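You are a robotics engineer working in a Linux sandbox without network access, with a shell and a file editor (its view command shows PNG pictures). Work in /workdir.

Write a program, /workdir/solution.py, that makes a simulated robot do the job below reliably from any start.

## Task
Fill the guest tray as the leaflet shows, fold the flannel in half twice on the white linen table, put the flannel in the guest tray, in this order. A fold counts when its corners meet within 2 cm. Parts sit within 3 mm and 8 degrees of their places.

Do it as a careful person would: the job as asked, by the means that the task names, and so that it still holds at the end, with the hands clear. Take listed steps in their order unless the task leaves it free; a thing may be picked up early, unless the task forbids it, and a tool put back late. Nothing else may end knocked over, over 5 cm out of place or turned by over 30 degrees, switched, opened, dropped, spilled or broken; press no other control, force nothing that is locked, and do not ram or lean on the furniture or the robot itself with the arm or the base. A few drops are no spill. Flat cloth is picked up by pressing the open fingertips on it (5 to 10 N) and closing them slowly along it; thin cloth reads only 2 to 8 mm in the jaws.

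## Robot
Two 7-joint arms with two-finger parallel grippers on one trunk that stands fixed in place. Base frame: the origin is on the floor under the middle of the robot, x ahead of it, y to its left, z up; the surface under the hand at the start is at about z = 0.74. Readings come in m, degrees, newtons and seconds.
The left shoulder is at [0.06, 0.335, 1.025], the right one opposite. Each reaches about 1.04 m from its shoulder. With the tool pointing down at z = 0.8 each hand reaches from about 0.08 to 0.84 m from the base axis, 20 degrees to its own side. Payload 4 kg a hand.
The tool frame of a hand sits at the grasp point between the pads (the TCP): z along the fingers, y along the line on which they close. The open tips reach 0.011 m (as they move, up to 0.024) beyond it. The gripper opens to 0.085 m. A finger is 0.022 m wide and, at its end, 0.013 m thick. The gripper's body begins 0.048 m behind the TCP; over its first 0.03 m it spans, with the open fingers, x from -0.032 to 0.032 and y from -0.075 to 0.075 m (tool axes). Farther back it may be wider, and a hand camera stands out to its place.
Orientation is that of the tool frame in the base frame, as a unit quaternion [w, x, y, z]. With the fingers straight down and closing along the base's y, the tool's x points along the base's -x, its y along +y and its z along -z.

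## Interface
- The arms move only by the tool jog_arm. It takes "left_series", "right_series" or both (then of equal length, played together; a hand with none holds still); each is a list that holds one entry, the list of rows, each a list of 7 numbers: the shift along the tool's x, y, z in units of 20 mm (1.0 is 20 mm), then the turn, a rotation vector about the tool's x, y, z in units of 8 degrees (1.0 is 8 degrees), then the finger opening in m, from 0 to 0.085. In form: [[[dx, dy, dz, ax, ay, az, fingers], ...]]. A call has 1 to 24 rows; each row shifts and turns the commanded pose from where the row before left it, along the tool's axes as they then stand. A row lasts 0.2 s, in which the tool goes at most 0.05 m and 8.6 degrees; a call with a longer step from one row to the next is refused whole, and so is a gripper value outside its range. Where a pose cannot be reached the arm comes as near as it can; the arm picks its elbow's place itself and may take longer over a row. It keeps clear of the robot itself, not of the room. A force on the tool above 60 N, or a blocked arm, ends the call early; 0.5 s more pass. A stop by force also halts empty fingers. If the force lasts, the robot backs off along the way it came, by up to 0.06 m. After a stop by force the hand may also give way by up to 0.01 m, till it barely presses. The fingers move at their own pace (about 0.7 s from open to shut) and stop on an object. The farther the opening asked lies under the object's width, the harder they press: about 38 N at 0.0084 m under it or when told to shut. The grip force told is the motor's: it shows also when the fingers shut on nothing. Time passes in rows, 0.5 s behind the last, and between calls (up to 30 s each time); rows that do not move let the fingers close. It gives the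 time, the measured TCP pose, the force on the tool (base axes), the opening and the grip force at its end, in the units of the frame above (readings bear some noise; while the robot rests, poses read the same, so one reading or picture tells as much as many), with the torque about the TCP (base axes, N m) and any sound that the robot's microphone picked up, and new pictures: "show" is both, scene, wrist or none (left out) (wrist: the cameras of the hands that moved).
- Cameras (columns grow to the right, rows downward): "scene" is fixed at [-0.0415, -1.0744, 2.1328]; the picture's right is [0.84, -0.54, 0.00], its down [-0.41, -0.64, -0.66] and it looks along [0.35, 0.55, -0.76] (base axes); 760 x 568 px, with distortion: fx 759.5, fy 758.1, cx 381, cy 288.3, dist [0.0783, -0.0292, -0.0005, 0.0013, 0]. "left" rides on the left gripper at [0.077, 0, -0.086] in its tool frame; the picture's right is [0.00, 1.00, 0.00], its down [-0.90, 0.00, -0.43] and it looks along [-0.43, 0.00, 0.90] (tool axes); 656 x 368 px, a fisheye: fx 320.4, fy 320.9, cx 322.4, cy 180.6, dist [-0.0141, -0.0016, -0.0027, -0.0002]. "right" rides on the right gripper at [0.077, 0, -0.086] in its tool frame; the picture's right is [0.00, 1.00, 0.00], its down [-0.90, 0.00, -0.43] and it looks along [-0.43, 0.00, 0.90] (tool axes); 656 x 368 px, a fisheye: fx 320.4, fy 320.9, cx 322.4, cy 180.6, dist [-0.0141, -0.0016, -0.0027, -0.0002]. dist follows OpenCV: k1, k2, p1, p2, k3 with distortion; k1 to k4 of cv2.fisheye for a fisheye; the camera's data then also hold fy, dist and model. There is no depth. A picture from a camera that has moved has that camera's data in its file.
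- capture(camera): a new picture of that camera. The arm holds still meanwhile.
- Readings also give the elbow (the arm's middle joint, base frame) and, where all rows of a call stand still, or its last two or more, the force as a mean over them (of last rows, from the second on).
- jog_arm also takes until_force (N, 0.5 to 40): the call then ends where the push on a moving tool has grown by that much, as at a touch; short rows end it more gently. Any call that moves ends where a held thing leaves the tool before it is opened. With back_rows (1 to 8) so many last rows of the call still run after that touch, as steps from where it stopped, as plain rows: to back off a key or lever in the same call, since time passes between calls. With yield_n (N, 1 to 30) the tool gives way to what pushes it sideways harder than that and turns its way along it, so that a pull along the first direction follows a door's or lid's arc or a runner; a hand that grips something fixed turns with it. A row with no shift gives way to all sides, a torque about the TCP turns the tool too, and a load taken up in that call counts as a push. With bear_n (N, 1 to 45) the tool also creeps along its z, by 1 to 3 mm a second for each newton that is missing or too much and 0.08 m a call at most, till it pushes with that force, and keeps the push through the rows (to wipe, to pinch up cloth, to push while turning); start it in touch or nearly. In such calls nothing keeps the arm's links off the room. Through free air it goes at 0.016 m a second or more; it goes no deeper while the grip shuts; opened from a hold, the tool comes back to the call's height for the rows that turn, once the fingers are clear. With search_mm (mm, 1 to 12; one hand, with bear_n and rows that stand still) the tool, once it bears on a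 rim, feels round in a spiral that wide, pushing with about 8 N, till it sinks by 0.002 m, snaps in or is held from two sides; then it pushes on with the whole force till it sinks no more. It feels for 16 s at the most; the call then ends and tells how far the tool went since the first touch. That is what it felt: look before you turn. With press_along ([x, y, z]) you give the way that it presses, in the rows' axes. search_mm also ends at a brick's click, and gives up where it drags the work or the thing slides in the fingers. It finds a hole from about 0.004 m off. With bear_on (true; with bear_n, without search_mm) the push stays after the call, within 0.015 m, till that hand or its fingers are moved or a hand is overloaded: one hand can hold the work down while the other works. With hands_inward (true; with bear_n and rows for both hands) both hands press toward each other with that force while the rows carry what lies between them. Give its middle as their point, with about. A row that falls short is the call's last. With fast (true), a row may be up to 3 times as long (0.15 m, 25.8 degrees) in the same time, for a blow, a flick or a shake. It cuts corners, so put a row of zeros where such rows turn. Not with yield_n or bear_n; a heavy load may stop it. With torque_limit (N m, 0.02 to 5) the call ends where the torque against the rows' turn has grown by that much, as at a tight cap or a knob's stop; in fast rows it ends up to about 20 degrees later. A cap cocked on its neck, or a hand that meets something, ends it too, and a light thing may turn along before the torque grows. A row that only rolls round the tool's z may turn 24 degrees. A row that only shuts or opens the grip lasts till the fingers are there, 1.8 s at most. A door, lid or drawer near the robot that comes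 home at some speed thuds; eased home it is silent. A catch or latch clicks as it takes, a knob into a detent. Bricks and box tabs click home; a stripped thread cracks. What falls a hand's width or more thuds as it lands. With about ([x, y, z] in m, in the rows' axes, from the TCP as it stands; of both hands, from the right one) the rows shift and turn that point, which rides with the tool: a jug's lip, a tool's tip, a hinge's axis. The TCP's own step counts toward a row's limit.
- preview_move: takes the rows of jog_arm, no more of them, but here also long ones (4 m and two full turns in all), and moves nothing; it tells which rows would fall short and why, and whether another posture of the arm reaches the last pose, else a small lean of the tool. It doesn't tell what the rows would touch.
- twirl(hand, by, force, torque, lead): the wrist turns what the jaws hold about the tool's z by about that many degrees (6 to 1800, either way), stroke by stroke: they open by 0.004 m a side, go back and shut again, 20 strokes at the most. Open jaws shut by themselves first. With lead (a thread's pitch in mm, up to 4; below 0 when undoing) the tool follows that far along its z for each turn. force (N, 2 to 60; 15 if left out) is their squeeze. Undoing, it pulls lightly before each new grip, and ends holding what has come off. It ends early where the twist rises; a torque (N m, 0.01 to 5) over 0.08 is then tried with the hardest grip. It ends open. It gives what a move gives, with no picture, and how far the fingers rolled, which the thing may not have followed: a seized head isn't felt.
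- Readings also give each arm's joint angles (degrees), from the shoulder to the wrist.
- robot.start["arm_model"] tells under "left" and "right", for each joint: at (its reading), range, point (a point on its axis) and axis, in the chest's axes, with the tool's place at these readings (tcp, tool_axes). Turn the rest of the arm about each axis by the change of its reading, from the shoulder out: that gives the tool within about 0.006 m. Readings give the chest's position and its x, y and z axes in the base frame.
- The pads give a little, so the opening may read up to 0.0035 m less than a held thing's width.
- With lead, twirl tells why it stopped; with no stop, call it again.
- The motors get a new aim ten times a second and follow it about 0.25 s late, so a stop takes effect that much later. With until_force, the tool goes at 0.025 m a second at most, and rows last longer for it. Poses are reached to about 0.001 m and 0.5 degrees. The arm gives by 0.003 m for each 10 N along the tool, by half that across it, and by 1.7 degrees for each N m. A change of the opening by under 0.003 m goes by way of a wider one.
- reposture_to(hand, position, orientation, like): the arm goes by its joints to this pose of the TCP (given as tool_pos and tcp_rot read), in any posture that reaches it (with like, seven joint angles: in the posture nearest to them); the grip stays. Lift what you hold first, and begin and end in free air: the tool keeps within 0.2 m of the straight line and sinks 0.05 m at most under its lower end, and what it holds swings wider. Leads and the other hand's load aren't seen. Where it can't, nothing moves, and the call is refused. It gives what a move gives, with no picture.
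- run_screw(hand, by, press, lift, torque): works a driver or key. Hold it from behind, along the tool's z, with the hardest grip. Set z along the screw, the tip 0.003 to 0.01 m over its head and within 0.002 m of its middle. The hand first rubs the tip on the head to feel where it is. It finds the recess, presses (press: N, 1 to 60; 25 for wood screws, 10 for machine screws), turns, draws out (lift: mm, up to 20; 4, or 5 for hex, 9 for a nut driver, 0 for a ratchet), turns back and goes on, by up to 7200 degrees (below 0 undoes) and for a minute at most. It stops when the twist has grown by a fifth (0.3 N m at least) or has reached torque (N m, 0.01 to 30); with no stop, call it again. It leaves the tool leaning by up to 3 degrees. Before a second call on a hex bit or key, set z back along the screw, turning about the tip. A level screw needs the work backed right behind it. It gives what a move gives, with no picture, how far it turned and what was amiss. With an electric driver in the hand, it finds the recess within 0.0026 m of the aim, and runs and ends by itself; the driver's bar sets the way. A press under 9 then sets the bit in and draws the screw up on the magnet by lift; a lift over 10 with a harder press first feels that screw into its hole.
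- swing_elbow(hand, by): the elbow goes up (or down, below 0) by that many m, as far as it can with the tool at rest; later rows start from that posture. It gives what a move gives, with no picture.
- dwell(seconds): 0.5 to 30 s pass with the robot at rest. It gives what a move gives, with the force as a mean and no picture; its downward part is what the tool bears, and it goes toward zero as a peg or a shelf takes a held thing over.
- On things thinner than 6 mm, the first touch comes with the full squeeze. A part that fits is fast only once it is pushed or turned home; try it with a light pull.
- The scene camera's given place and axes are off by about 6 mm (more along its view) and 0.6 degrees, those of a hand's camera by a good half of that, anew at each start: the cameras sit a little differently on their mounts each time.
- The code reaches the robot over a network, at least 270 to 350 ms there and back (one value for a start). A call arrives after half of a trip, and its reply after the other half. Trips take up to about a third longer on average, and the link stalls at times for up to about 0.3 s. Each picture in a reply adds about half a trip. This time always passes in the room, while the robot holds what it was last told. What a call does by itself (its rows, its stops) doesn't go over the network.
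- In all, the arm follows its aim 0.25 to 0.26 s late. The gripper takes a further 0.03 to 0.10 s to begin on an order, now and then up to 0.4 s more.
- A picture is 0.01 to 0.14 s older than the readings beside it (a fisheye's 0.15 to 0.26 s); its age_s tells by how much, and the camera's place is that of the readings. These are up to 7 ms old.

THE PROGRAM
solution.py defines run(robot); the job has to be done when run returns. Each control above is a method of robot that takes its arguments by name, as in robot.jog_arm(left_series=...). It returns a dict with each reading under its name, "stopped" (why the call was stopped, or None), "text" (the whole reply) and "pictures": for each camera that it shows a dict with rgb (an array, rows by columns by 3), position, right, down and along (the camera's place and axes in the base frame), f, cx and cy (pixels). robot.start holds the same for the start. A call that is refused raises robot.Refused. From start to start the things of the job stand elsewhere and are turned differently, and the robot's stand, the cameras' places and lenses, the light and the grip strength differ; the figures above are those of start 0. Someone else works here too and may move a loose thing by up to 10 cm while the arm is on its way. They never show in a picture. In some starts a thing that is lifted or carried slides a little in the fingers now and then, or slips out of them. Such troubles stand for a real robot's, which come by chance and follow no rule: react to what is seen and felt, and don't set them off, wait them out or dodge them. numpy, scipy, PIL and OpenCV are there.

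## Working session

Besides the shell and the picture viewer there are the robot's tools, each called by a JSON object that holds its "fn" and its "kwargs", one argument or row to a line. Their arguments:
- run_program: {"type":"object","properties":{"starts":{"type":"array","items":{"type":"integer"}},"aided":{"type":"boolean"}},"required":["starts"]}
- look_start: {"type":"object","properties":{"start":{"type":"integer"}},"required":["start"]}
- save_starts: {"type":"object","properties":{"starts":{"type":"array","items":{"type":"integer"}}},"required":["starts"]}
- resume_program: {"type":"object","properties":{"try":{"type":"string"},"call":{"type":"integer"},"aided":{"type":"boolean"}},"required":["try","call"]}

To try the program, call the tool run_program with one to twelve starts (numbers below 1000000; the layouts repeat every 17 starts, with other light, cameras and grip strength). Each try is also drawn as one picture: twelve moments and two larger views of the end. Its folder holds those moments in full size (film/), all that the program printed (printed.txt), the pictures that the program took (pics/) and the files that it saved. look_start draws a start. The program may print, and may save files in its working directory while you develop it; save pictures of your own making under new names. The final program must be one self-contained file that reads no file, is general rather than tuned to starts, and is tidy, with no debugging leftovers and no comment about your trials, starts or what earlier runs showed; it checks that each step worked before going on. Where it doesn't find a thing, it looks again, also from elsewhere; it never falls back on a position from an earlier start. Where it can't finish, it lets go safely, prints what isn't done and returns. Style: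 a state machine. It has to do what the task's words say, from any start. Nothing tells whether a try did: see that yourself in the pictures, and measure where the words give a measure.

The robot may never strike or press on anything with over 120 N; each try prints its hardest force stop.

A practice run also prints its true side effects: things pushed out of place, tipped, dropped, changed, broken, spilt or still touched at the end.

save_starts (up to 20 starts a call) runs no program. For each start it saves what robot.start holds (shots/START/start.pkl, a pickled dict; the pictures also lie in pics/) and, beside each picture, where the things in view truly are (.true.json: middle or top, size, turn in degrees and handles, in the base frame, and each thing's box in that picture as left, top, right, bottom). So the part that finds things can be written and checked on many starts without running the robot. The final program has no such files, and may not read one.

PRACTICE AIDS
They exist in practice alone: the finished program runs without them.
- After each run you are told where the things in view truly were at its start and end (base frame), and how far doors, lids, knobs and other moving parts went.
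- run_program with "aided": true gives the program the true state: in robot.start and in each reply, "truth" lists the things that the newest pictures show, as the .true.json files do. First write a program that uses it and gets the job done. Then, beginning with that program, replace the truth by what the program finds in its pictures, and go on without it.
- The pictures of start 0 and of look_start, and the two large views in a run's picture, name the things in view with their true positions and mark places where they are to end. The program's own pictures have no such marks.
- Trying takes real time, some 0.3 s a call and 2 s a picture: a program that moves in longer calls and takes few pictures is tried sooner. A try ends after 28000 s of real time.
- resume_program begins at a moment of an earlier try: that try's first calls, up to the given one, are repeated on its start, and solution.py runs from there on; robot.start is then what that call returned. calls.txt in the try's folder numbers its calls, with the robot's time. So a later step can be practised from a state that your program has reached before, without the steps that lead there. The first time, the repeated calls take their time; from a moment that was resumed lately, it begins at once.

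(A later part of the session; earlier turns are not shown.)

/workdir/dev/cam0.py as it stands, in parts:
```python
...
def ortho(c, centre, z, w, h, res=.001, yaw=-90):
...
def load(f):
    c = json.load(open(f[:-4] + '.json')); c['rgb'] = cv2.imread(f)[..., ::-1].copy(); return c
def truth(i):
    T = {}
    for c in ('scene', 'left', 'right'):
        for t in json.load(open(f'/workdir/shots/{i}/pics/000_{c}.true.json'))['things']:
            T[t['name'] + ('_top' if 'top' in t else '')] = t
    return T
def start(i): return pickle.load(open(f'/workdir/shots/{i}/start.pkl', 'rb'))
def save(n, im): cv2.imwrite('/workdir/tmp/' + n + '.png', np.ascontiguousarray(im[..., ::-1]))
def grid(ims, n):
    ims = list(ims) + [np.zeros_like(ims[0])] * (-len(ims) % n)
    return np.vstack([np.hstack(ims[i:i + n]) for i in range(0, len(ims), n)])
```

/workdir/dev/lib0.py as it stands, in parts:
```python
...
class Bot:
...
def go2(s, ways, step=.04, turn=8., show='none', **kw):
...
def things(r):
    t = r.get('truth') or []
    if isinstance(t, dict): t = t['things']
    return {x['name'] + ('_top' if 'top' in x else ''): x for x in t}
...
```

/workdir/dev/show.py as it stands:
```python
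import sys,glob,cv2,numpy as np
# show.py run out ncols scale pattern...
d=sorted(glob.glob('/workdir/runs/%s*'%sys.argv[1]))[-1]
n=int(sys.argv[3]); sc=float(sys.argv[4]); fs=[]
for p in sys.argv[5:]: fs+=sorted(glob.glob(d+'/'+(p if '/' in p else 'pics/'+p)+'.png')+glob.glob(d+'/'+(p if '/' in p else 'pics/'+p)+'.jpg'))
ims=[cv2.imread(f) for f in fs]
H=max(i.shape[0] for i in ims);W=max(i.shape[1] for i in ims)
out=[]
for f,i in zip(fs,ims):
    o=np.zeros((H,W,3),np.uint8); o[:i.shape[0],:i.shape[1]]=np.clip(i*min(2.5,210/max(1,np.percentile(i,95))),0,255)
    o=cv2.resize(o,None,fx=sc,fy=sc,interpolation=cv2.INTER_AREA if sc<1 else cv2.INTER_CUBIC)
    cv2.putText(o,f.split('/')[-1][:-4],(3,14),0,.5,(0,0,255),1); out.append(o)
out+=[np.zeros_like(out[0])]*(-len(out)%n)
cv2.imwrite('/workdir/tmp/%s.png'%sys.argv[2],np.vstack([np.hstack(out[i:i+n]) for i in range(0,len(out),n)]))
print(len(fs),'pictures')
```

View /workdir/tmp/a.png

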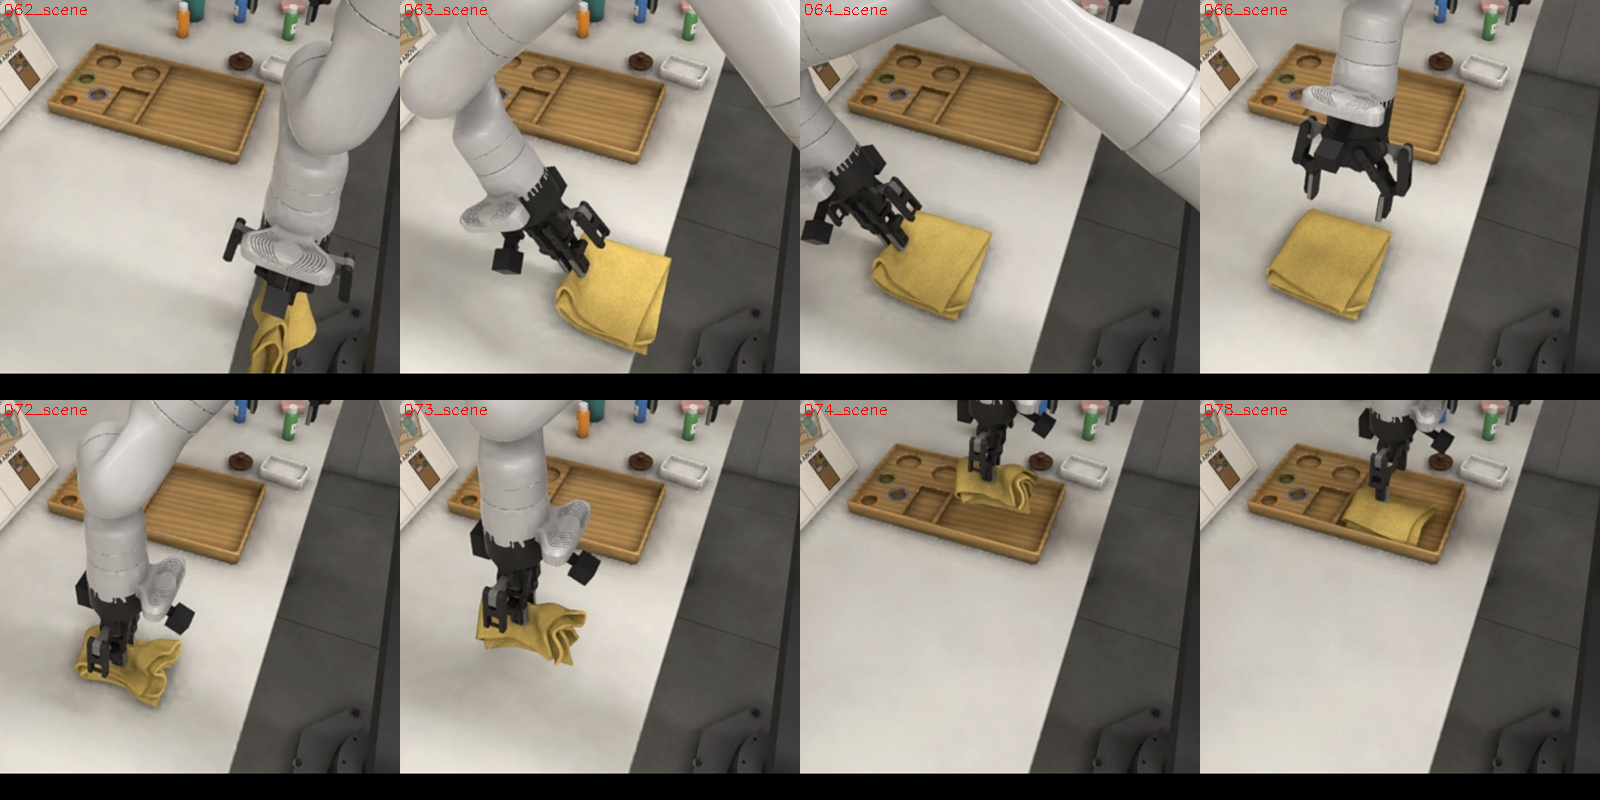

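View /workdir/tmp/b.png

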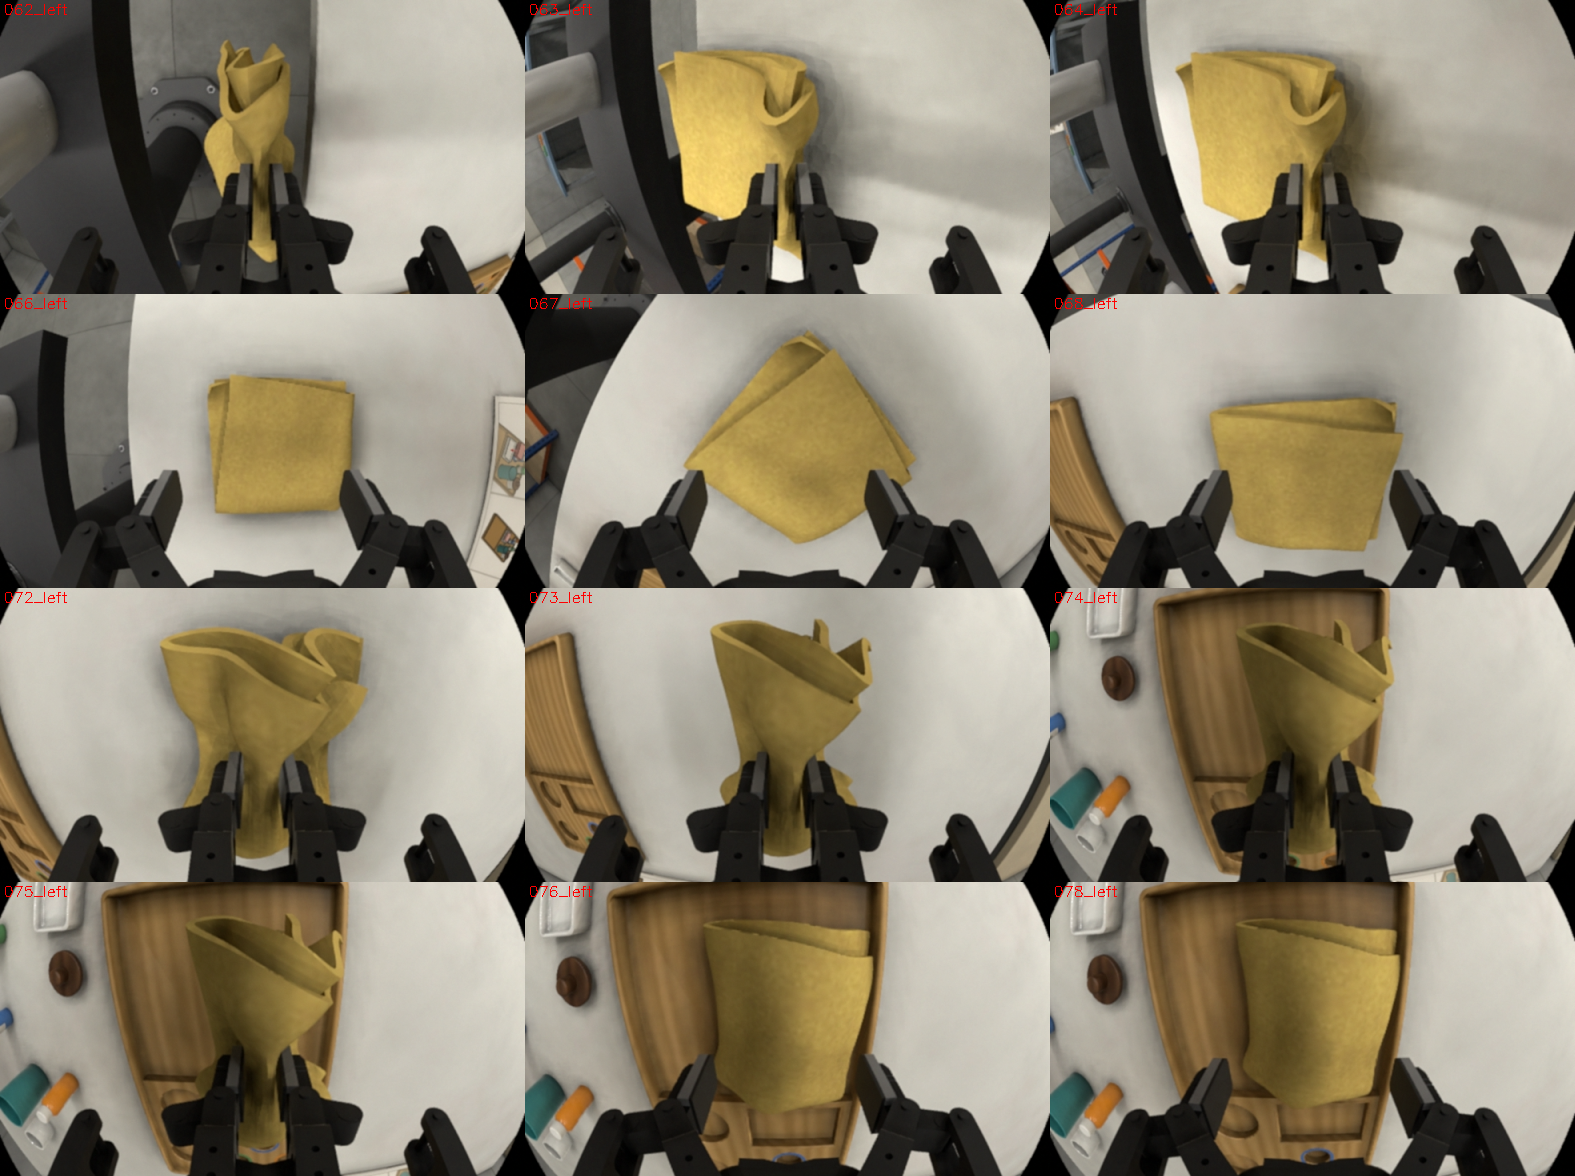

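```bash
cd /workdir && head -c 5000 runs/016*/printed.txt | cut -c1-170; python3 - <<'EOF'
import sys; sys.path.insert(0,'dev')
from cam0 import *
ims=[]
for n in ('066','067','068'):
    c=load(f'runs/016_start14/pics/{n}_left.png')
    im,f=ortho(c,np.array([.49,.30]),.752,.18,.18,.0003)
    for k in range(0,600,33): cv2.line(im,(k,590),(k,600),(255,0,0),1); cv2.line(im,(0,k),(10,k),(255,0,0),1)
    ims.append(im)
c=load(f'runs/009_start14/pics/057_left.png') if 0 else load('runs/016_start14/pics/057_left.png')
im,f=ortho(c,np.array([.608,.311]),.746,.36,.36,.0006); ims.append(im)
save('a',grid(ims,2))
EOF
```

```text
t 96.7 left at [0.6068 0.3112 0.7844] err [-1.2  0.2 -1.6] rot 0.3 F [1.0, 0.1, 0.5] gap 0.0597 gf 0 q [  9  49  12  84 -12  49   7]
    cloth [[0.54, 0.443, 0.746], [0.547, 0.175, 0.759], [0.679, 0.185, 0.745], [0.664, 0.441, 0.756]] 0.761
stopped stopped in row 3 (left hand): the force on the tool changed by as much as was asked; the commanded pose now lies on the row's line, as far along as the tool got
t 98.7 left at [0.6086 0.3114 0.7668] err [ 0.6  0.4 10.8] rot 0.2 F [-0.4, 0.1, 2.8] gap 0.0606 gf 1 q [  8  50  12  84 -12  47   8]
    cloth [[0.54, 0.443, 0.746], [0.548, 0.175, 0.759], [0.679, 0.185, 0.745], [0.664, 0.442, 0.755]] 0.76
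t 104.2 left at [0.6098 0.3119 0.7702]  F [0.1, 0.7, 8.1] gap 0.0127 gf 18 q [  8  50  12  84 -12  46   8]
    cloth [[0.543, 0.424, 0.745], [0.553, 0.193, 0.743], [0.681, 0.205, 0.744], [0.665, 0.422, 0.756]] 0.775
t 109.5 left at [0.2884 0.3014 0.8121] err [-1.6  1.4 -3.9] rot 0.6 F [0.3, -0.3, -0.2] gap 0.0083 gf 22 q [ 25  20  23 144 -23  19 -72]
    cloth [[0.238, 0.254, 0.681], [0.319, 0.248, 0.671], [0.301, 0.366, 0.669], [0.26, 0.371, 0.702]] 0.813
t 112.3 left at [0.4321 0.3001 0.7886] err [0.1 0.1 0.8] rot 0.8 F [-0.7, 0.2, -0.1] gap 0.0083 gf 22 q [ 14  51  18  90 -14  72 -81]
    cloth [[0.31, 0.362, 0.747], [0.312, 0.232, 0.762], [0.434, 0.234, 0.767], [0.428, 0.361, 0.779]] 0.793
t 114.8 left at [0.5524 0.2988 0.7814] err [ 0.4 -1.2 -1.4] rot 0.6 F [-0.7, -0.7, 1.0] gap 0.0083 gf 23 q [ 10  65  18  57 -15  91 -83]
    cloth [[0.428, 0.363, 0.748], [0.428, 0.234, 0.763], [0.552, 0.233, 0.762], [0.551, 0.36, 0.77]] 0.785
t 118.4 left at [0.585  0.2998 0.8551] err [-1.2 -0.2 -0.1] rot 0.2 F [-0.5, 0.9, -0.2] gap 0.0850 gf 0 q [ 12  51  19  67 -14  80 -83]
    cloth [[0.428, 0.363, 0.748], [0.429, 0.234, 0.764], [0.553, 0.229, 0.756], [0.556, 0.362, 0.758]] 0.769
t 120.1 left at [0.4697 0.292  0.8869] err [-0.3  0.2  2.3] rot 0.3 F [0.5, 0.6, 1.0] gap 0.0850 gf 0 q [  42   31   32  105    4   52 -105]
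    cloth [[0.428, 0.363, 0.748], [0.429, 0.234, 0.764], [0.553, 0.229, 0.756], [0.556, 0.362, 0.758]] 0.769
t 122.6 left at [0.4704 0.2999 0.8254] err [ 0.4 -0.1 -0.6] rot 0.5 F [0.7, 0.0, -0.3] gap 0.0850 gf 0 q [  25   34   30  111  -25   42 -115]
    cloth [[0.428, 0.363, 0.748], [0.429, 0.234, 0.764], [0.553, 0.229, 0.756], [0.556, 0.362, 0.758]] 0.769
t 124.9 left at [0.45   0.2999 0.8251] err [ 0.  -0.1 -0.9] rot 0.2 F [-0.2, -0.2, -0.7] gap 0.0850 gf 0 q [  34   35   43  116  -35   42 -150]
    cloth [[0.428, 0.363, 0.748], [0.429, 0.234, 0.764], [0.553, 0.229, 0.756], [0.556, 0.362, 0.758]] 0.769
t 126.3 left at [0.5034 0.2971 0.7965] err [-0.1  0.1  0.5] rot 0.2 F [-0.2, -0.3, -0.6] gap 0.0850 gf 0 q [  30   43   40  107  -38   45 -150]
    cloth [[0.428, 0.363, 0.748], [0.429, 0.234, 0.764], [0.553, 0.229, 0.756], [0.556, 0.362, 0.758]] 0.769
stopped stopped in row 5 (left hand): the force on the tool changed by as much as was asked; the commanded pose now lies on the row's line, as far along as the tool got
t 128.7 left at [0.5041 0.2963 0.7669] err [ 0.6 -0.7 10.9] rot 0.3 F [-0.9, -0.1, 2.9] gap 0.0854 gf 1 q [  28   45   36  108  -40   40 -148]
    cloth [[0.428, 0.363, 0.747], [0.431, 0.231, 0.752], [0.553, 0.229, 0.757], [0.555, 0.362, 0.758]] 0.769
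t 135.0 left at [0.506  0.2968 0.7786]  F [2.2, 0.7, 9.5] gap 0.0197 gf 24 q [  28   44   37  107  -40   42 -149]
    cloth [[0.436, 0.347, 0.748], [0.437, 0.253, 0.763], [0.554, 0.254, 0.757], [0.557, 0.34, 0.753]] 0.791
t 137.3 left at [0.5013 0.2971 0.8712] err [-2.2  0.1 -4.8] rot 0.4 F [0.1, 0.1, -0.4] gap 0.0167 gf 25 q [  34   35   45  103  -30   55 -156]
    cloth [[0.438, 0.342, 0.833], [0.428, 0.264, 0.842], [0.548, 0.259, 0.83], [0.541, 0.345, 0.839]] 0.882
t 140.7 left at [5.170e-01 7.000e-04 8.752e-01] err [-2.  34.7 59.2] rot 0.2 F [0.6, -0.6, -1.3] gap 0.0167 gf 25 q [  69   64   80   77  -62   88 -175]
    cloth [[0.452, 0.044, 0.837], [0.444, -0.033, 0.845], [0.564, -0.037, 0.834], [0.557, 0.048, 0.843]] 0.886
t 142.4 left at [ 0.5173 -0.0028  0.8646] err [-1.7 31.2 98.6] rot 0.2 F [0.3, 0.0, -0.1] gap 0.0167 gf 25 q [  69   65   80   77  -63   87 -176]
    cloth [[0.453, 0.041, 0.826], [0.444, -0.036, 0.835], [0.564, -0.041, 0.823], [0.557, 0.045, 0.832]] 0.876
t 152.6 left at [ 0.5175 -0.0023  0.8362]  F [-0.2, 0.6, 0.9] gap 0.0754 gf 0 q [  69   66   76   79  -63   83 -175]
    cloth [[0.446, -0.055, 0.762], [0.568, -0.064, 0.754], [0.591, 0.036, 0.756], [0.451, 0.057, 0.75]] 0.794
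t 153.8 left at [ 0.5175 -0.0052  0.8414] err [ -1.5  28.8 -44.6] rot 0.3 F [-0.1, 0.2, 0.9] gap 0.0852 gf 0 q [  69   66   78   78  -64   84 -175]
    cloth [[0.446, -0.055, 0.762], [0.568, -0.064, 0.754], [0.591, 0.036, 0.756], [0.451, 0.057, 0.75]] 0.794
```

View /workdir/tmp/a.png

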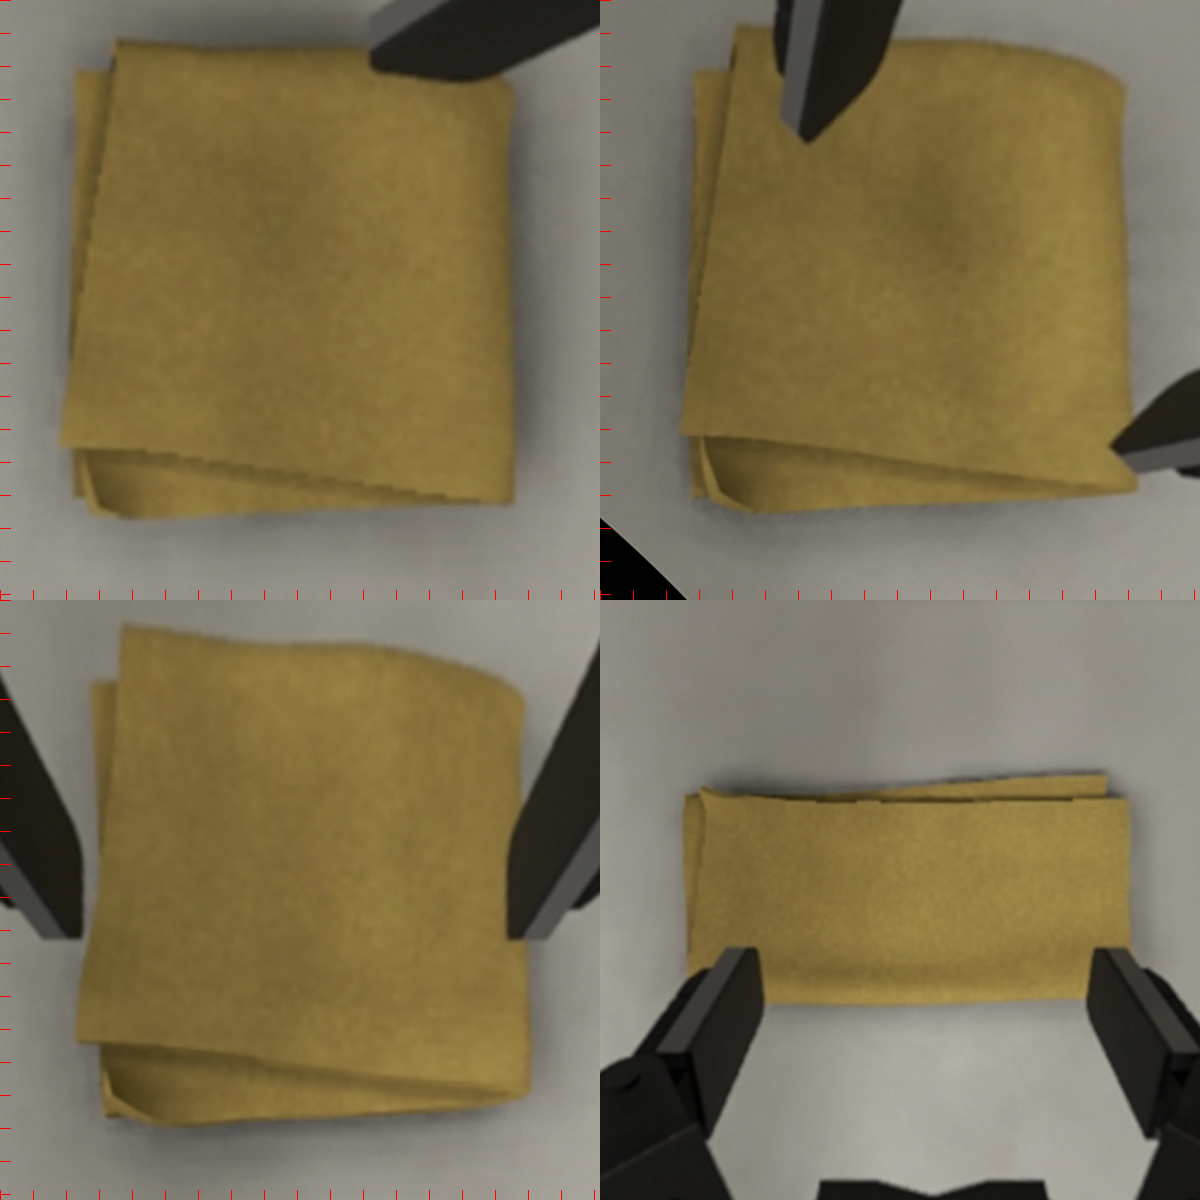

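```bash
cd /workdir
python3 - <<'EOF'
import sys; sys.path.insert(0,'dev')
from cam0 import *
for i in range(17):
    T=truth(i); t=T['guest tray']; c=T['guest tray_top']['top']; tb=T['white linen table_top']['top']; l=T.get('guest tray leaflet')
    d=np.array(t['centre'][:2])-c[:2]
    print(i,'xe %.3f'%(tb[0]-.35),'ty',tb[1],'tray',t['centre'][:2],t['yaw'],'dir %.0f'%np.degrees(np.arctan2(d[1],d[0])),'leaf',l and l['centre'][:2], l and l['yaw'])
    print('    ',' '.join('%s(%.2f,%.2f)'%(n,*T[k]['centre'][:2]) for n,k in (('G','small lotion bottle'),('B','small conditioner bottle'),('O','small shampoo bottle'),('jar','cotton pad jar'),('lid','jar lid'),('tum','rinsing tumbler'),('dish','guest soap dish'),('soap','guest soap')) if k in T))
outs=[]
for z in (.768,.760):
  acc=[];
  for i in range(17):
    T=truth(i); t=T['guest tray']; S=start(i)
    for h in ('left','right'):
        c=S['pictures'][h]
        im,f=ortho(c,np.array(t['centre']),z,.26,.42,.0005,t['yaw'])
        acc.append(im.astype(np.float32))
  A=np.array(acc); r=A[...,0]; ok=(A.max(-1)>45)
  A[~ok]=np.nan
  outs.append(np.nan_to_num(np.nanmedian(A,0)).astype(np.uint8))
save('a',np.hstack(outs))
EOF
```

```text
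0 xe 0.335 ty 0.05 tray [0.603, -0.04] -71.0 dir 18 leaf [0.929, 0.05] -90.0
     G(0.46,-0.40) B(0.70,-0.46) O(0.56,-0.40) jar(0.82,-0.26) lid(0.53,-0.51) tum(0.71,-0.28) dish(0.43,-0.26) soap(0.39,-0.36)
1 xe 0.385 ty 0.15 tray [0.607, 0.129] -81.0 dir 9 leaf None None
     G(0.42,-0.11) B(0.71,-0.04) O(0.42,-0.18) jar(0.53,-0.20) lid(0.65,-0.22) tum(0.66,-0.31) dish(0.52,-0.07) soap(0.52,-0.33)
2 xe 0.335 ty 0.15 tray [0.564, -0.002] 85.0 dir 176 leaf [0.892, 0.073] -90.0
     G(0.77,-0.25) B(0.46,-0.32) O(0.71,-0.20) jar(0.44,-0.39) lid(0.64,-0.32) tum(0.48,-0.19) dish(0.61,-0.22) soap(0.56,-0.34)
3 xe 0.335 ty 0.1 tray [0.59, 0.012] -111.0 dir -21 leaf None None
     G(0.73,-0.40) B(0.69,-0.26) O(0.59,-0.32) jar(0.37,-0.26) lid(0.67,-0.34) tum(0.61,-0.24) dish(0.48,-0.32) soap(0.44,-0.19)
4 xe 0.435 ty -0.05 tray [0.714, -0.116] -78.0 dir 12 leaf None None
     G(0.62,-0.57) B(0.69,-0.48) O(0.48,-0.49) jar(0.55,-0.36) lid(0.79,-0.34) tum(0.78,-0.46) dish(0.64,-0.35) soap(0.59,-0.48)
5 xe 0.385 ty 0.0 tray [0.614, -0.087] 75.0 dir 166 leaf None None
     G(0.58,-0.42) B(0.65,-0.36) O(0.80,-0.35) jar(0.57,-0.34) lid(0.74,-0.43) tum(0.92,-0.33) dish(0.47,-0.34) soap(0.60,-0.55)
6 xe 0.385 ty 0.1 tray [0.642, 0.013] 64.0 dir 154 leaf None None
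     G(0.57,-0.19) B(0.80,-0.39) O(0.51,-0.40) jar(0.55,-0.48) lid(0.73,-0.23) tum(0.64,-0.41) dish(0.46,-0.22) soap(0.44,-0.31)
7 xe 0.335 ty 0.15 tray [0.564, 0.1] -89.0 dir 1 leaf None None
     G(0.41,-0.11) B(0.86,-0.30) O(0.44,-0.43) jar(0.44,-0.34) lid(0.64,-0.13) tum(0.53,-0.38) dish(0.56,-0.20) soap(0.45,-0.23)
8 xe 0.335 ty -0.05 tray [0.605, -0.124] -72.0 dir 18 leaf None None
     G(0.40,-0.35) B(0.67,-0.42) O(0.35,-0.47) jar(0.41,-0.56) lid(0.83,-0.33) tum(0.53,-0.45) dish(0.55,-0.34) soap(0.42,-0.41)
9 xe 0.335 ty 0.15 tray [0.563, 0.08] -109.0 dir -19 leaf [0.902, 0.098] -91.0
     G(0.41,-0.25) B(0.51,-0.33) O(0.59,-0.36) jar(0.82,-0.24) lid(0.70,-0.20) tum(0.57,-0.17) dish(0.42,-0.15) soap(0.65,-0.34)
10 xe 0.385 ty 0.1 tray [0.61, -0.04] -89.0 dir 1 leaf None None
     G(0.76,-0.41) B(0.58,-0.35) O(0.77,-0.32) jar(0.57,-0.45) lid(0.69,-0.23) tum(0.87,-0.32) dish(0.52,-0.21) soap(0.51,-0.37)
11 xe 0.385 ty -0.05 tray [0.601, -0.127] 86.0 dir 176 leaf None None
     G(0.47,-0.46) B(0.56,-0.39) O(0.43,-0.59) jar(0.68,-0.38) lid(0.63,-0.51) tum(0.74,-0.52) dish(0.48,-0.38) soap(0.54,-0.51)
12 xe 0.335 ty 0.05 tray [0.568, -0.06] -103.0 dir -12 leaf [0.908, -0.036] -88.0
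     G(0.63,-0.30) B(0.59,-0.23) O(0.38,-0.38) jar(0.67,-0.45) lid(0.52,-0.30) tum(0.76,-0.34) dish(0.40,-0.27) soap(0.60,-0.38)
13 xe 0.335 ty 0.1 tray [0.595, 0.039] -84.0 dir 6 leaf [0.919, 0.167] -91.0
     G(0.55,-0.44) B(0.61,-0.29) O(0.44,-0.48) jar(0.80,-0.34) lid(0.66,-0.15) tum(0.67,-0.29) dish(0.55,-0.15) soap(0.48,-0.25)
14 xe 0.335 ty 0.05 tray [0.588, -0.033] -90.0 dir 1 leaf None None
     G(0.41,-0.34) B(0.53,-0.36) O(0.63,-0.26) jar(0.75,-0.40) lid(0.48,-0.20) tum(0.63,-0.34) dish(0.39,-0.20) soap(0.43,-0.45)
15 xe 0.435 ty 0.15 tray [0.699, 0.113] -93.0 dir -3 leaf None None
     G(0.74,-0.23) B(0.56,-0.13) O(0.44,-0.26) jar(0.93,-0.33) lid(0.75,-0.07) tum(0.84,-0.16) dish(0.52,-0.23) soap(0.51,-0.37)
16 xe 0.335 ty 0.15 tray [0.535, 0.115] -100.0 dir -10 leaf None None
     G(0.53,-0.13) B(0.67,-0.20) O(0.48,-0.43) jar(0.78,-0.28) lid(0.41,-0.40) tum(0.50,-0.33) dish(0.46,-0.23) soap(0.70,-0.36)
```

View /workdir/tmp/a.png

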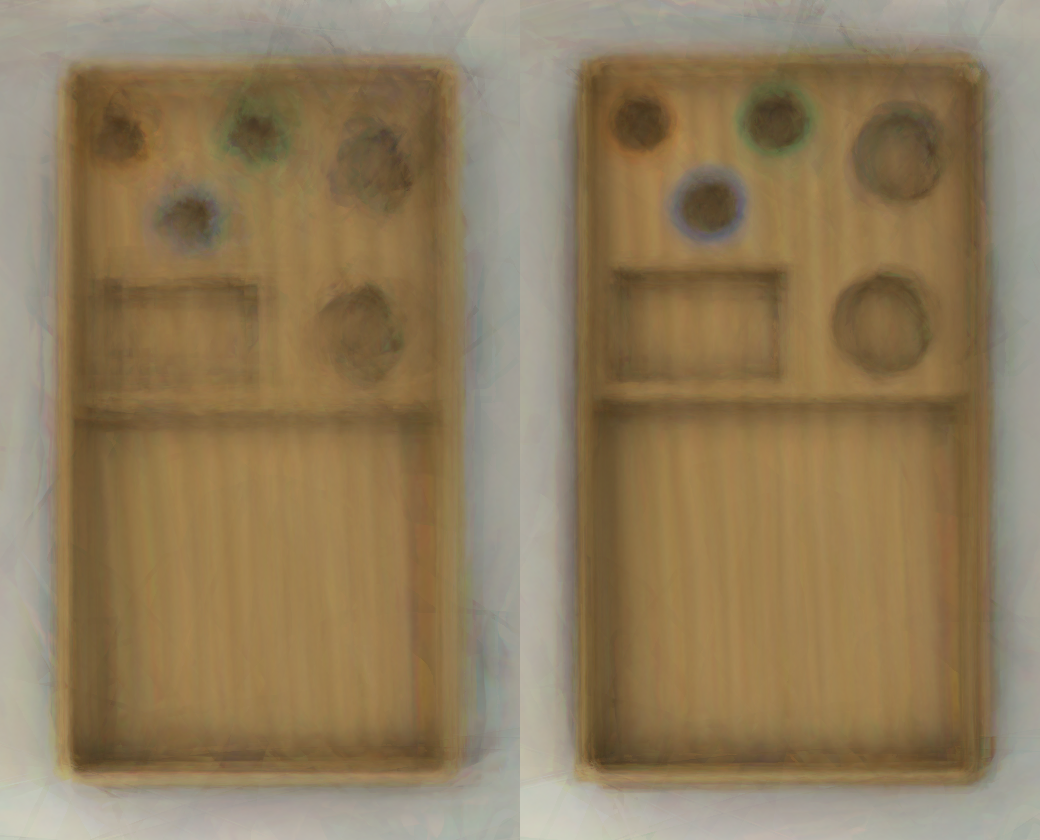

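```bash
cd /workdir && cat dev/lib0.py - > solution.py <<'EOF'

CAM = np.array([.077, 0, -.086])
def view(target, xaz, dist, off=0.):
    "camera looks at the target, its axis leaning by off (toward xaz) from straight down"
    R = T(xaz, 25.5 + off)
    ax = R @ np.array([-.43, 0, .903])
    return (np.array(target) - dist * ax - R @ CAM, R)
def run(robot):
    b = Bot(robot)
    th = things(robot.start)
    print({k: v for k, v in robot.start['arm_model'].items()})
    P = np.array([.588 + .09, -.033, .758])
    b.go2({'left': [([.45, .4, 1.0], T(270)), ([.45, .45, 1.0], T(0))], 'right': [([.45, -.25, 1.05], T(120, 10)), ([.5, -.2, 1.0], T(90, 20))]})
    for xaz, d, off in ((100, .25, 0), (60, .2, 0), (20, .3, 0), (20, .19, 20), (-30, .2, -10), (-70, .25, -20)):
        b.go2({'right': [view(P, xaz, d, off)]}, show='wrist')
    b.go2({'right': [view([.5, -.1, .758], 0, .3, 0)]}, show='wrist')
    for tg, xaz, d, off in (((.42, -.2, .75), 0, .17, -15), ((.42, -.22, .75), 90, .2, 10), ((.63, -.30, .78), 0, .22, 30), ((.7, -.37, .77), 0, .22, 10), ((.42, -.42, .76), 0, .17, -20), ((.42, -.42, .76), -80, .2, 10), ((.5, -.3, .75), 0, .36, 0)):
        p, R = view(tg, xaz, d, off)
        b.go2({'right': [(p, R)]}, show='wrist')
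    pv = robot.preview_move(right_series=[[[0, 0, -10, 0, 0, 0, .085], [40, 0, 0, 0, 0, 0, .085]]])
    print(pv)
    R = T(-90)
    b.go2({'right': [([.5, -.05, .95], R)], 'left': [view([.5, -.05, 1.02], -90, .27, 75)]}, show='wrist')
    for g in (.056, .03, 0):
        b.go2({'right': [([.5, -.05, .95], R, g)]})
        robot.capture(camera='left'); robot.capture(camera='right')
    b.go2({'right': [([.5, -.05, .95], T(0), .03)]})
    robot.capture(camera='left')
    b.go2({'right': [([.5, -.05, .95], T(90), .03)]})
    robot.capture(camera='left')
EOF
```

```text
(no output)
```

{"fn": "run_program", "kwargs": {
  "starts": [14],
  "aided": true
}}

```text
start 14: the program ran to its end; ended at 64 s after 30 calls; force stops 0; side effects: none; picture: runs/017_start14/film.png
truly, at the start (base frame, m): guest tray middle [0.588, -0.033, 0.754], turned -90.0 degrees; guest soap dish middle [0.39, -0.198, 0.753], turned -8.0 degrees; guest soap middle [0.428, -0.448, 0.751], turned -154.0 degrees; rinsing tumbler middle [0.63, -0.338, 0.783], turned -85.0 degrees; cotton pad jar middle [0.748, -0.402, 0.763], turned 24.0 degrees; jar lid middle [0.48, -0.204, 0.755], turned -6.0 degrees; small shampoo bottle middle [0.627, -0.259, 0.78], turned 81.0 degrees; small conditioner bottle middle [0.528, -0.364, 0.78], turned 97.0 degrees; small lotion bottle middle [0.412, -0.337, 0.78], turned -82.0 degrees; flannel middle [0.63, 0.277, 0.755]; white linen table top [0.685, 0.05, 0.74], turned 90.0 degrees; guest tray top [0.507, -0.034, 0.746], turned -90.0 degrees
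truly, at the end (base frame, m): guest tray middle [0.588, -0.033, 0.754], turned -90.0 degrees; guest soap dish middle [0.39, -0.198, 0.753], turned -8.0 degrees; guest soap middle [0.428, -0.448, 0.751], turned -154.0 degrees; rinsing tumbler middle [0.63, -0.338, 0.783], turned -85.0 degrees; cotton pad jar middle [0.748, -0.402, 0.763], turned 24.0 degrees; jar lid middle [0.48, -0.204, 0.755], turned -6.0 degrees; small shampoo bottle middle [0.627, -0.259, 0.78], turned 81.0 degrees; small conditioner bottle middle [0.528, -0.364, 0.78], turned 97.0 degrees; small lotion bottle middle [0.412, -0.337, 0.78], turned -82.0 degrees; flannel middle [0.63, 0.277, 0.755]; white linen table top [0.685, 0.05, 0.74], turned 90.0 degrees; guest tray top [0.507, -0.034, 0.746], turned -90.0 degrees
 [0.74, 0.77]}, {'name': 'small shampoo bottle', 'centre': [0.627, -0.259, 0.78], 'size': [0.028, 0.028, 0.08], 'yaw': 81.0, 'tilt': 0, 'foot_top_z': [0.74, 0.82]}, {'name': 'small conditioner bottle', 'centre': [0.528, -0.364, 0.78], 'size': [0.028, 0.028, 0.08], 'yaw': 97.0, 'tilt': 0, 'foot_top_z': [0.74, 0.82]}, {'name': 'small lotion bottle', 'centre': [0.412, -0.337, 0.78], 'size': [0.028, 0.028, 0.08], 'yaw': -82.0, 'tilt': 0, 'foot_top_z': [0.74, 0.82]}, {'name': 'flannel', 'centre': [0.63, 0.277, 0.755], 'corners': [[0.542, 0.413, 0.743], [0.566, 0.153, 0.743], [0.729, 0.196, 0.743], [0.605, 0.393, 0.745]], 'top_z': 0.795}, {'name': 'white linen table', 'top': [0.685, 0.05, 0.74], 'size': [1.38, 0.7], 'yaw': 90.0}, {'name': 'guest tray', 'top': [0.507, -0.034, 0.746], 'size': [0.188, 0.186], 'yaw': -90.0}], 'pictures': {}}
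t 48.3 right at [ 0.4993 -0.0498  0.9506] err [-0.7  0.2  0.6] rot 0.2 F [-0.3, 0.0, -0.1] gap 0.0851 gf 0 q [   4   45  -57   78 -143  -77   29]
t 48.3 left at [0.5007 0.1131 1.0292] err [ 0.7  0.8 -0.5] rot 0.5 F [0.4, 0.4, 0.7] gap 0.0854 gf 0 q [-36  63 -39 105 -67  74 152]
    cloth [[0.542, 0.413, 0.743], [0.566, 0.153, 0.743], [0.729, 0.196, 0.743], [0.605, 0.393, 0.745]] 0.795
t 50.1 right at [ 0.5006 -0.0506  0.9497] err [ 0.6 -0.6 -0.3] rot 0.2 F [1.2, 0.4, 0.6] gap 0.0564 gf 0 q [   3   45  -57   78 -142  -77   29]
    cloth [[0.542, 0.413, 0.743], [0.566, 0.153, 0.743], [0.729, 0.196, 0.743], [0.605, 0.393, 0.745]] 0.795
t 52.8 right at [ 0.5005 -0.0495  0.9509] err [0.5 0.5 0.9] rot 0.4 F [-0.4, 0.6, 0.6] gap 0.0302 gf 0 q [   4   45  -57   78 -143  -77   29]
    cloth [[0.542, 0.413, 0.743], [0.566, 0.153, 0.743], [0.729, 0.196, 0.743], [0.605, 0.393, 0.745]] 0.795
t 55.3 right at [ 0.4994 -0.0504  0.9495] err [-0.6 -0.4 -0.5] rot 0.4 F [-0.6, -0.6, -0.1] gap 0.0000 gf 20 q [   4   45  -57   77 -143  -77   30]
    cloth [[0.542, 0.413, 0.743], [0.566, 0.153, 0.743], [0.729, 0.196, 0.743], [0.605, 0.393, 0.745]] 0.795
t 59.6 right at [ 0.4998 -0.0499  0.9491] err [-0.2  0.1 -0.9] rot 0.2 F [0.4, -0.5, 0.5] gap 0.0301 gf 0 q [  -1   54  -76   78 -128  -86  110]
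    cloth [[0.542, 0.413, 0.743], [0.566, 0.153, 0.743], [0.729, 0.196, 0.743], [0.605, 0.393, 0.745]] 0.795
t 63.6 right at [ 0.4982 -0.0503  0.9502] err [-1.8 -0.3  0.2] rot 9.7 F [0.8, 0.4, 0.6] gap 0.0301 gf 0 q [   3   79 -116   78  -96 -118  176]
    cloth [[0.542, 0.413, 0.743], [0.566, 0.153, 0.743], [0.729, 0.196, 0.743], [0.605, 0.393, 0.745]] 0.795
```

```bash
cd /workdir && grep -v cloth runs/017*/printed.txt | cut -c1-2600 | awk 'NR==1{print;next}{print substr($0,1,420)}'; ls runs/017*/pics | grep png | tr '\n' ' '; python3 dev/show.py 017 a 3 .9 '00[1-9]*right' '01*right'
```

```text
{'left': {'at': [-4.23, 17.98, -40.04, 85.02, 11.59, 81.21, 143.78], 'range': [[-175.0, 175.0], [-126.0, 126.0], [-175.0, 175.0], [2.0, 145.0], [-175.0, 175.0], [-117.0, 117.0], [-175.0, 175.0]], 'point': [[0.06, 0.33, -0.1284], [0.0596, 0.3354, 0.0], [0.1239, 0.3465, 0.2001], [0.1851, 0.3461, 0.4015], [0.3478, 0.2194, 0.3709], [0.4322, 0.1574, 0.3547], [0.4321, 0.1572, 0.1873]], 'axis': [[0.0, 0.0, -1.0], [-0.0738, 0.9973, 0.0], [0.3078, 0.0228, 0.9512], [0.5537, 0.8087, -0.1985], [0.7976, -0.5836, -0.1528], [0.5905, 0.807, 0.0], [0.0, -0.0001, -1.0]], 'slides': [False, False, False, False, False, False, False], 'tcp': [0.4321, 0.1572, 0.0452], 'tool_axes': [[-1.0, -0.0005, 0.0], [-0.0005, 1.0, -0.0001], [0.0, -0.0001, -1.0]]}, 'right': {'at': [-39.0, 34.25, -75.49, 92.48, 33.63, 79.78, 139.68], 'range': [[-175.0, 175.0], [-126.0, 126.0], [-175.0, 175.0], [2.0, 145.0], [-175.0, 175.0], [-117.0, 117.0], [-175.0, 175.0]], 'point': [[0.06, -0.33, -0.1284], [0.0566, -0.3342, 0.0], [0.1446, -0.4137, 0.1739], [0.2337, -0.4837, 0.3513], [0.3872, -0.3465, 0.3179], [0.4666, -0.2789, 0.2992], [0.4666, -0.2788, 0.1317]], 'axis': [[0.0, 0.0, 1.0], [0.6293, 0.7772, 0.0], [-0.4374, 0.3542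, -0.8266], [-0.4642, 0.6983, 0.5449], [-0.7505, -0.6368, 0.1767], [-0.647, 0.7625, -0.0002], [-0.0006, -0.0003, 1.0]], 'slides': [False, False, False, False, False, False, False], 'tcp': [0.4666, -0.2787, -0.0103], 'tool_axes': [[-1.0, 0.0001, -0.0006], [0.0001, 1.0, 0.0003], [0.0006, 0.0003, -1.0]]}}
t 5.6 left at [0.4504 0.4493 1.0002] err [ 0.4 -0.7  0.2] rot 0.3 F [0.1, 0.3, 0.1] gap 0.0854 gf 0 q [-16  16   2  96  -1  68  18]
t 5.6 right at [ 0.4998 -0.1998  0.9999] err [-0.2  0.2 -0.1] rot 0.3 F [-0.7, 0.9, -0.2] gap 0.0851 gf 0 q [-31  31 -54  91   6  64  71]
t 7.8 right at [ 0.6851 -0.0658  0.8981] err [ 1.4 -0.7  0.8] rot 0.4 F [1.1, 0.0, 0.4] gap 0.0851 gf 0 q [ -2  64 -45  45  15  75  76]
t 9.8 right at [ 0.6614 -0.0621  0.8471] err [-0.3 -0.9 -0.2] rot 0.6 F [0.4, 0.7, 0.1] gap 0.0851 gf 0 q [ -2  51 -33  80  12  34  35]
t 12.1 right at [ 0.6472 -0.0436  0.9485] err [-0.1  0.6  1.2] rot 0.3 F [0.9, -0.1, 0.0] gap 0.0851 gf 0 q [ 25  35  -5  82  10  38 -15]
t 14.2 right at [ 0.6233 -0.0524  0.8213] err [-0.4  0.3 -0. ] rot 0.3 F [-0.5, 0.5, 0.3] gap 0.0851 gf 0 q [ 43  45  19 115   8 -23 -23]
t 16.9 right at [ 0.6643 -0.0253  0.8498] err [ 0.7 -0.6 -1.8] rot 0.5 F [0.5, -0.2, 0.5] gap 0.0851 gf 0 q [ 45  57  31  57 -14  62 -53]
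t 19.1 right at [ 0.6837 -0.0489  0.9001] err [-0.1  0.   0.1] rot 0.3 F [-0.6, 0.7, -0.8] gap 0.0851 gf 0 q [ 34  63  34  31 -24  90 -88]
t 22.1 right at [ 0.4671 -0.0994  0.9477] err [-0.2  0.6  0.4] rot 0.4 F [0.9, -0.5, 1.5] gap 0.0851 gf 0 q [ 65  17  32 115  11  30 -44]
t 24.1 right at [ 0.4037 -0.2016  0.8164] err [-0.2 -1.6  0.7] rot 0.2 F [-0.7, 0.3, 0.2] gap 0.0851 gf 0 q [ 34  26  13 130  -5  16 -18]
t 27.6 right at [ 0.4203 -0.2679  0.8319] err [ 0.3 -0.3 -0.3] rot 0.2 F [0.6, 0.6, -0.1] gap 0.0851 gf 0 q [-59  59 -66 118  27  38  74]
t 31.9 right at [ 0.522  -0.2928  0.8525] err [-25.1   7.2  -5.8] rot 20.3 F [-0.4, -0.6, 0.2] gap 0.0851 gf 0 q [-55  81 -85 145 -39 -70  96]
t 33.9 right at [ 0.6482 -0.3699  0.8725] err [-0.7  0.1  0.6] rot 0.3 F [-0.2, 1.5, 0.3] gap 0.0851 gf 0 q [-49  70 -86 110 -74 -64 111]
t 36.4 right at [ 0.4095 -0.4201  0.8264] err [-0.1 -0.1 -0.4] rot 0.3 F [-0.2, 0.2, 0.0] gap 0.0851 gf 0 q [ -64   67  -90  124 -105  -74  121]
t 39.6 right at [ 0.4119 -0.3727  0.8416] err [ 0.2  0.4 -0.6] rot 0.3 F [0.2, 0.3, 0.2] gap 0.0851 gf 0 q [ -12   44  -51  124 -110  -75   14]
t 42.9 right at [ 0.4679 -0.3001  0.9987] err [ 0.6 -0.1 -0.6] rot 0.2 F [1.0, -0.2, 0.1] gap 0.0851 gf 0 q [ -60   38 -102  119 -117  -63  114]
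{'stopped': None, 'text': 'right hand would fall short: row 2 (row 2: joint 4, 7 at its end (1 is at the shoulder); short by 0.491 m and 0.0 degrees; no clear posture reaches the last pose from here)', 'right hand would fall short': 'row 2 (row 2: joint 4, 7 at its end (1 is at the shoulder); short by 0.491 m and 0.0 degrees; no clear posture reaches the last pose from here)', 'truth': [{'name': 'guest tray', 'centre
t 48.3 right at [ 0.4993 -0.0498  0.9506] err [-0.7  0.2  0.6] rot 0.2 F [-0.3, 0.0, -0.1] gap 0.0851 gf 0 q [   4   45  -57   78 -143  -77   29]
t 48.3 left at [0.5007 0.1131 1.0292] err [ 0.7  0.8 -0.5] rot 0.5 F [0.4, 0.4, 0.7] gap 0.0854 gf 0 q [-36  63 -39 105 -67  74 152]
t 50.1 right at [ 0.5006 -0.0506  0.9497] err [ 0.6 -0.6 -0.3] rot 0.2 F [1.2, 0.4, 0.6] gap 0.0564 gf 0 q [   3   45  -57   78 -142  -77   29]
t 52.8 right at [ 0.5005 -0.0495  0.9509] err [0.5 0.5 0.9] rot 0.4 F [-0.4, 0.6, 0.6] gap 0.0302 gf 0 q [   4   45  -57   78 -143  -77   29]
t 55.3 right at [ 0.4994 -0.0504  0.9495] err [-0.6 -0.4 -0.5] rot 0.4 F [-0.6, -0.6, -0.1] gap 0.0000 gf 20 q [   4   45  -57   77 -143  -77   30]
t 59.6 right at [ 0.4998 -0.0499  0.9491] err [-0.2  0.1 -0.9] rot 0.2 F [0.4, -0.5, 0.5] gap 0.0301 gf 0 q [  -1   54  -76   78 -128  -86  110]
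t 63.6 right at [ 0.4982 -0.0503  0.9502] err [-1.8 -0.3  0.2] rot 9.7 F [0.8, 0.4, 0.6] gap 0.0301 gf 0 q [   3   79 -116   78  -96 -118  176]
000_left.png 000_right.png 000_scene.png 003_right.png 004_right.png 005_right.png 007_right.png 008_right.png 009_right.png 011_right.png 012_right.png 013_right.png 015_right.png 016_right.png 018_right.png 019_right.png 021_right.png 023_left.png 023_right.png 026_left.png 027_right.png 029_left.png 030_right.png 033_left.png 034_right.png 036_left.png 039_left.png 13 pictures
```

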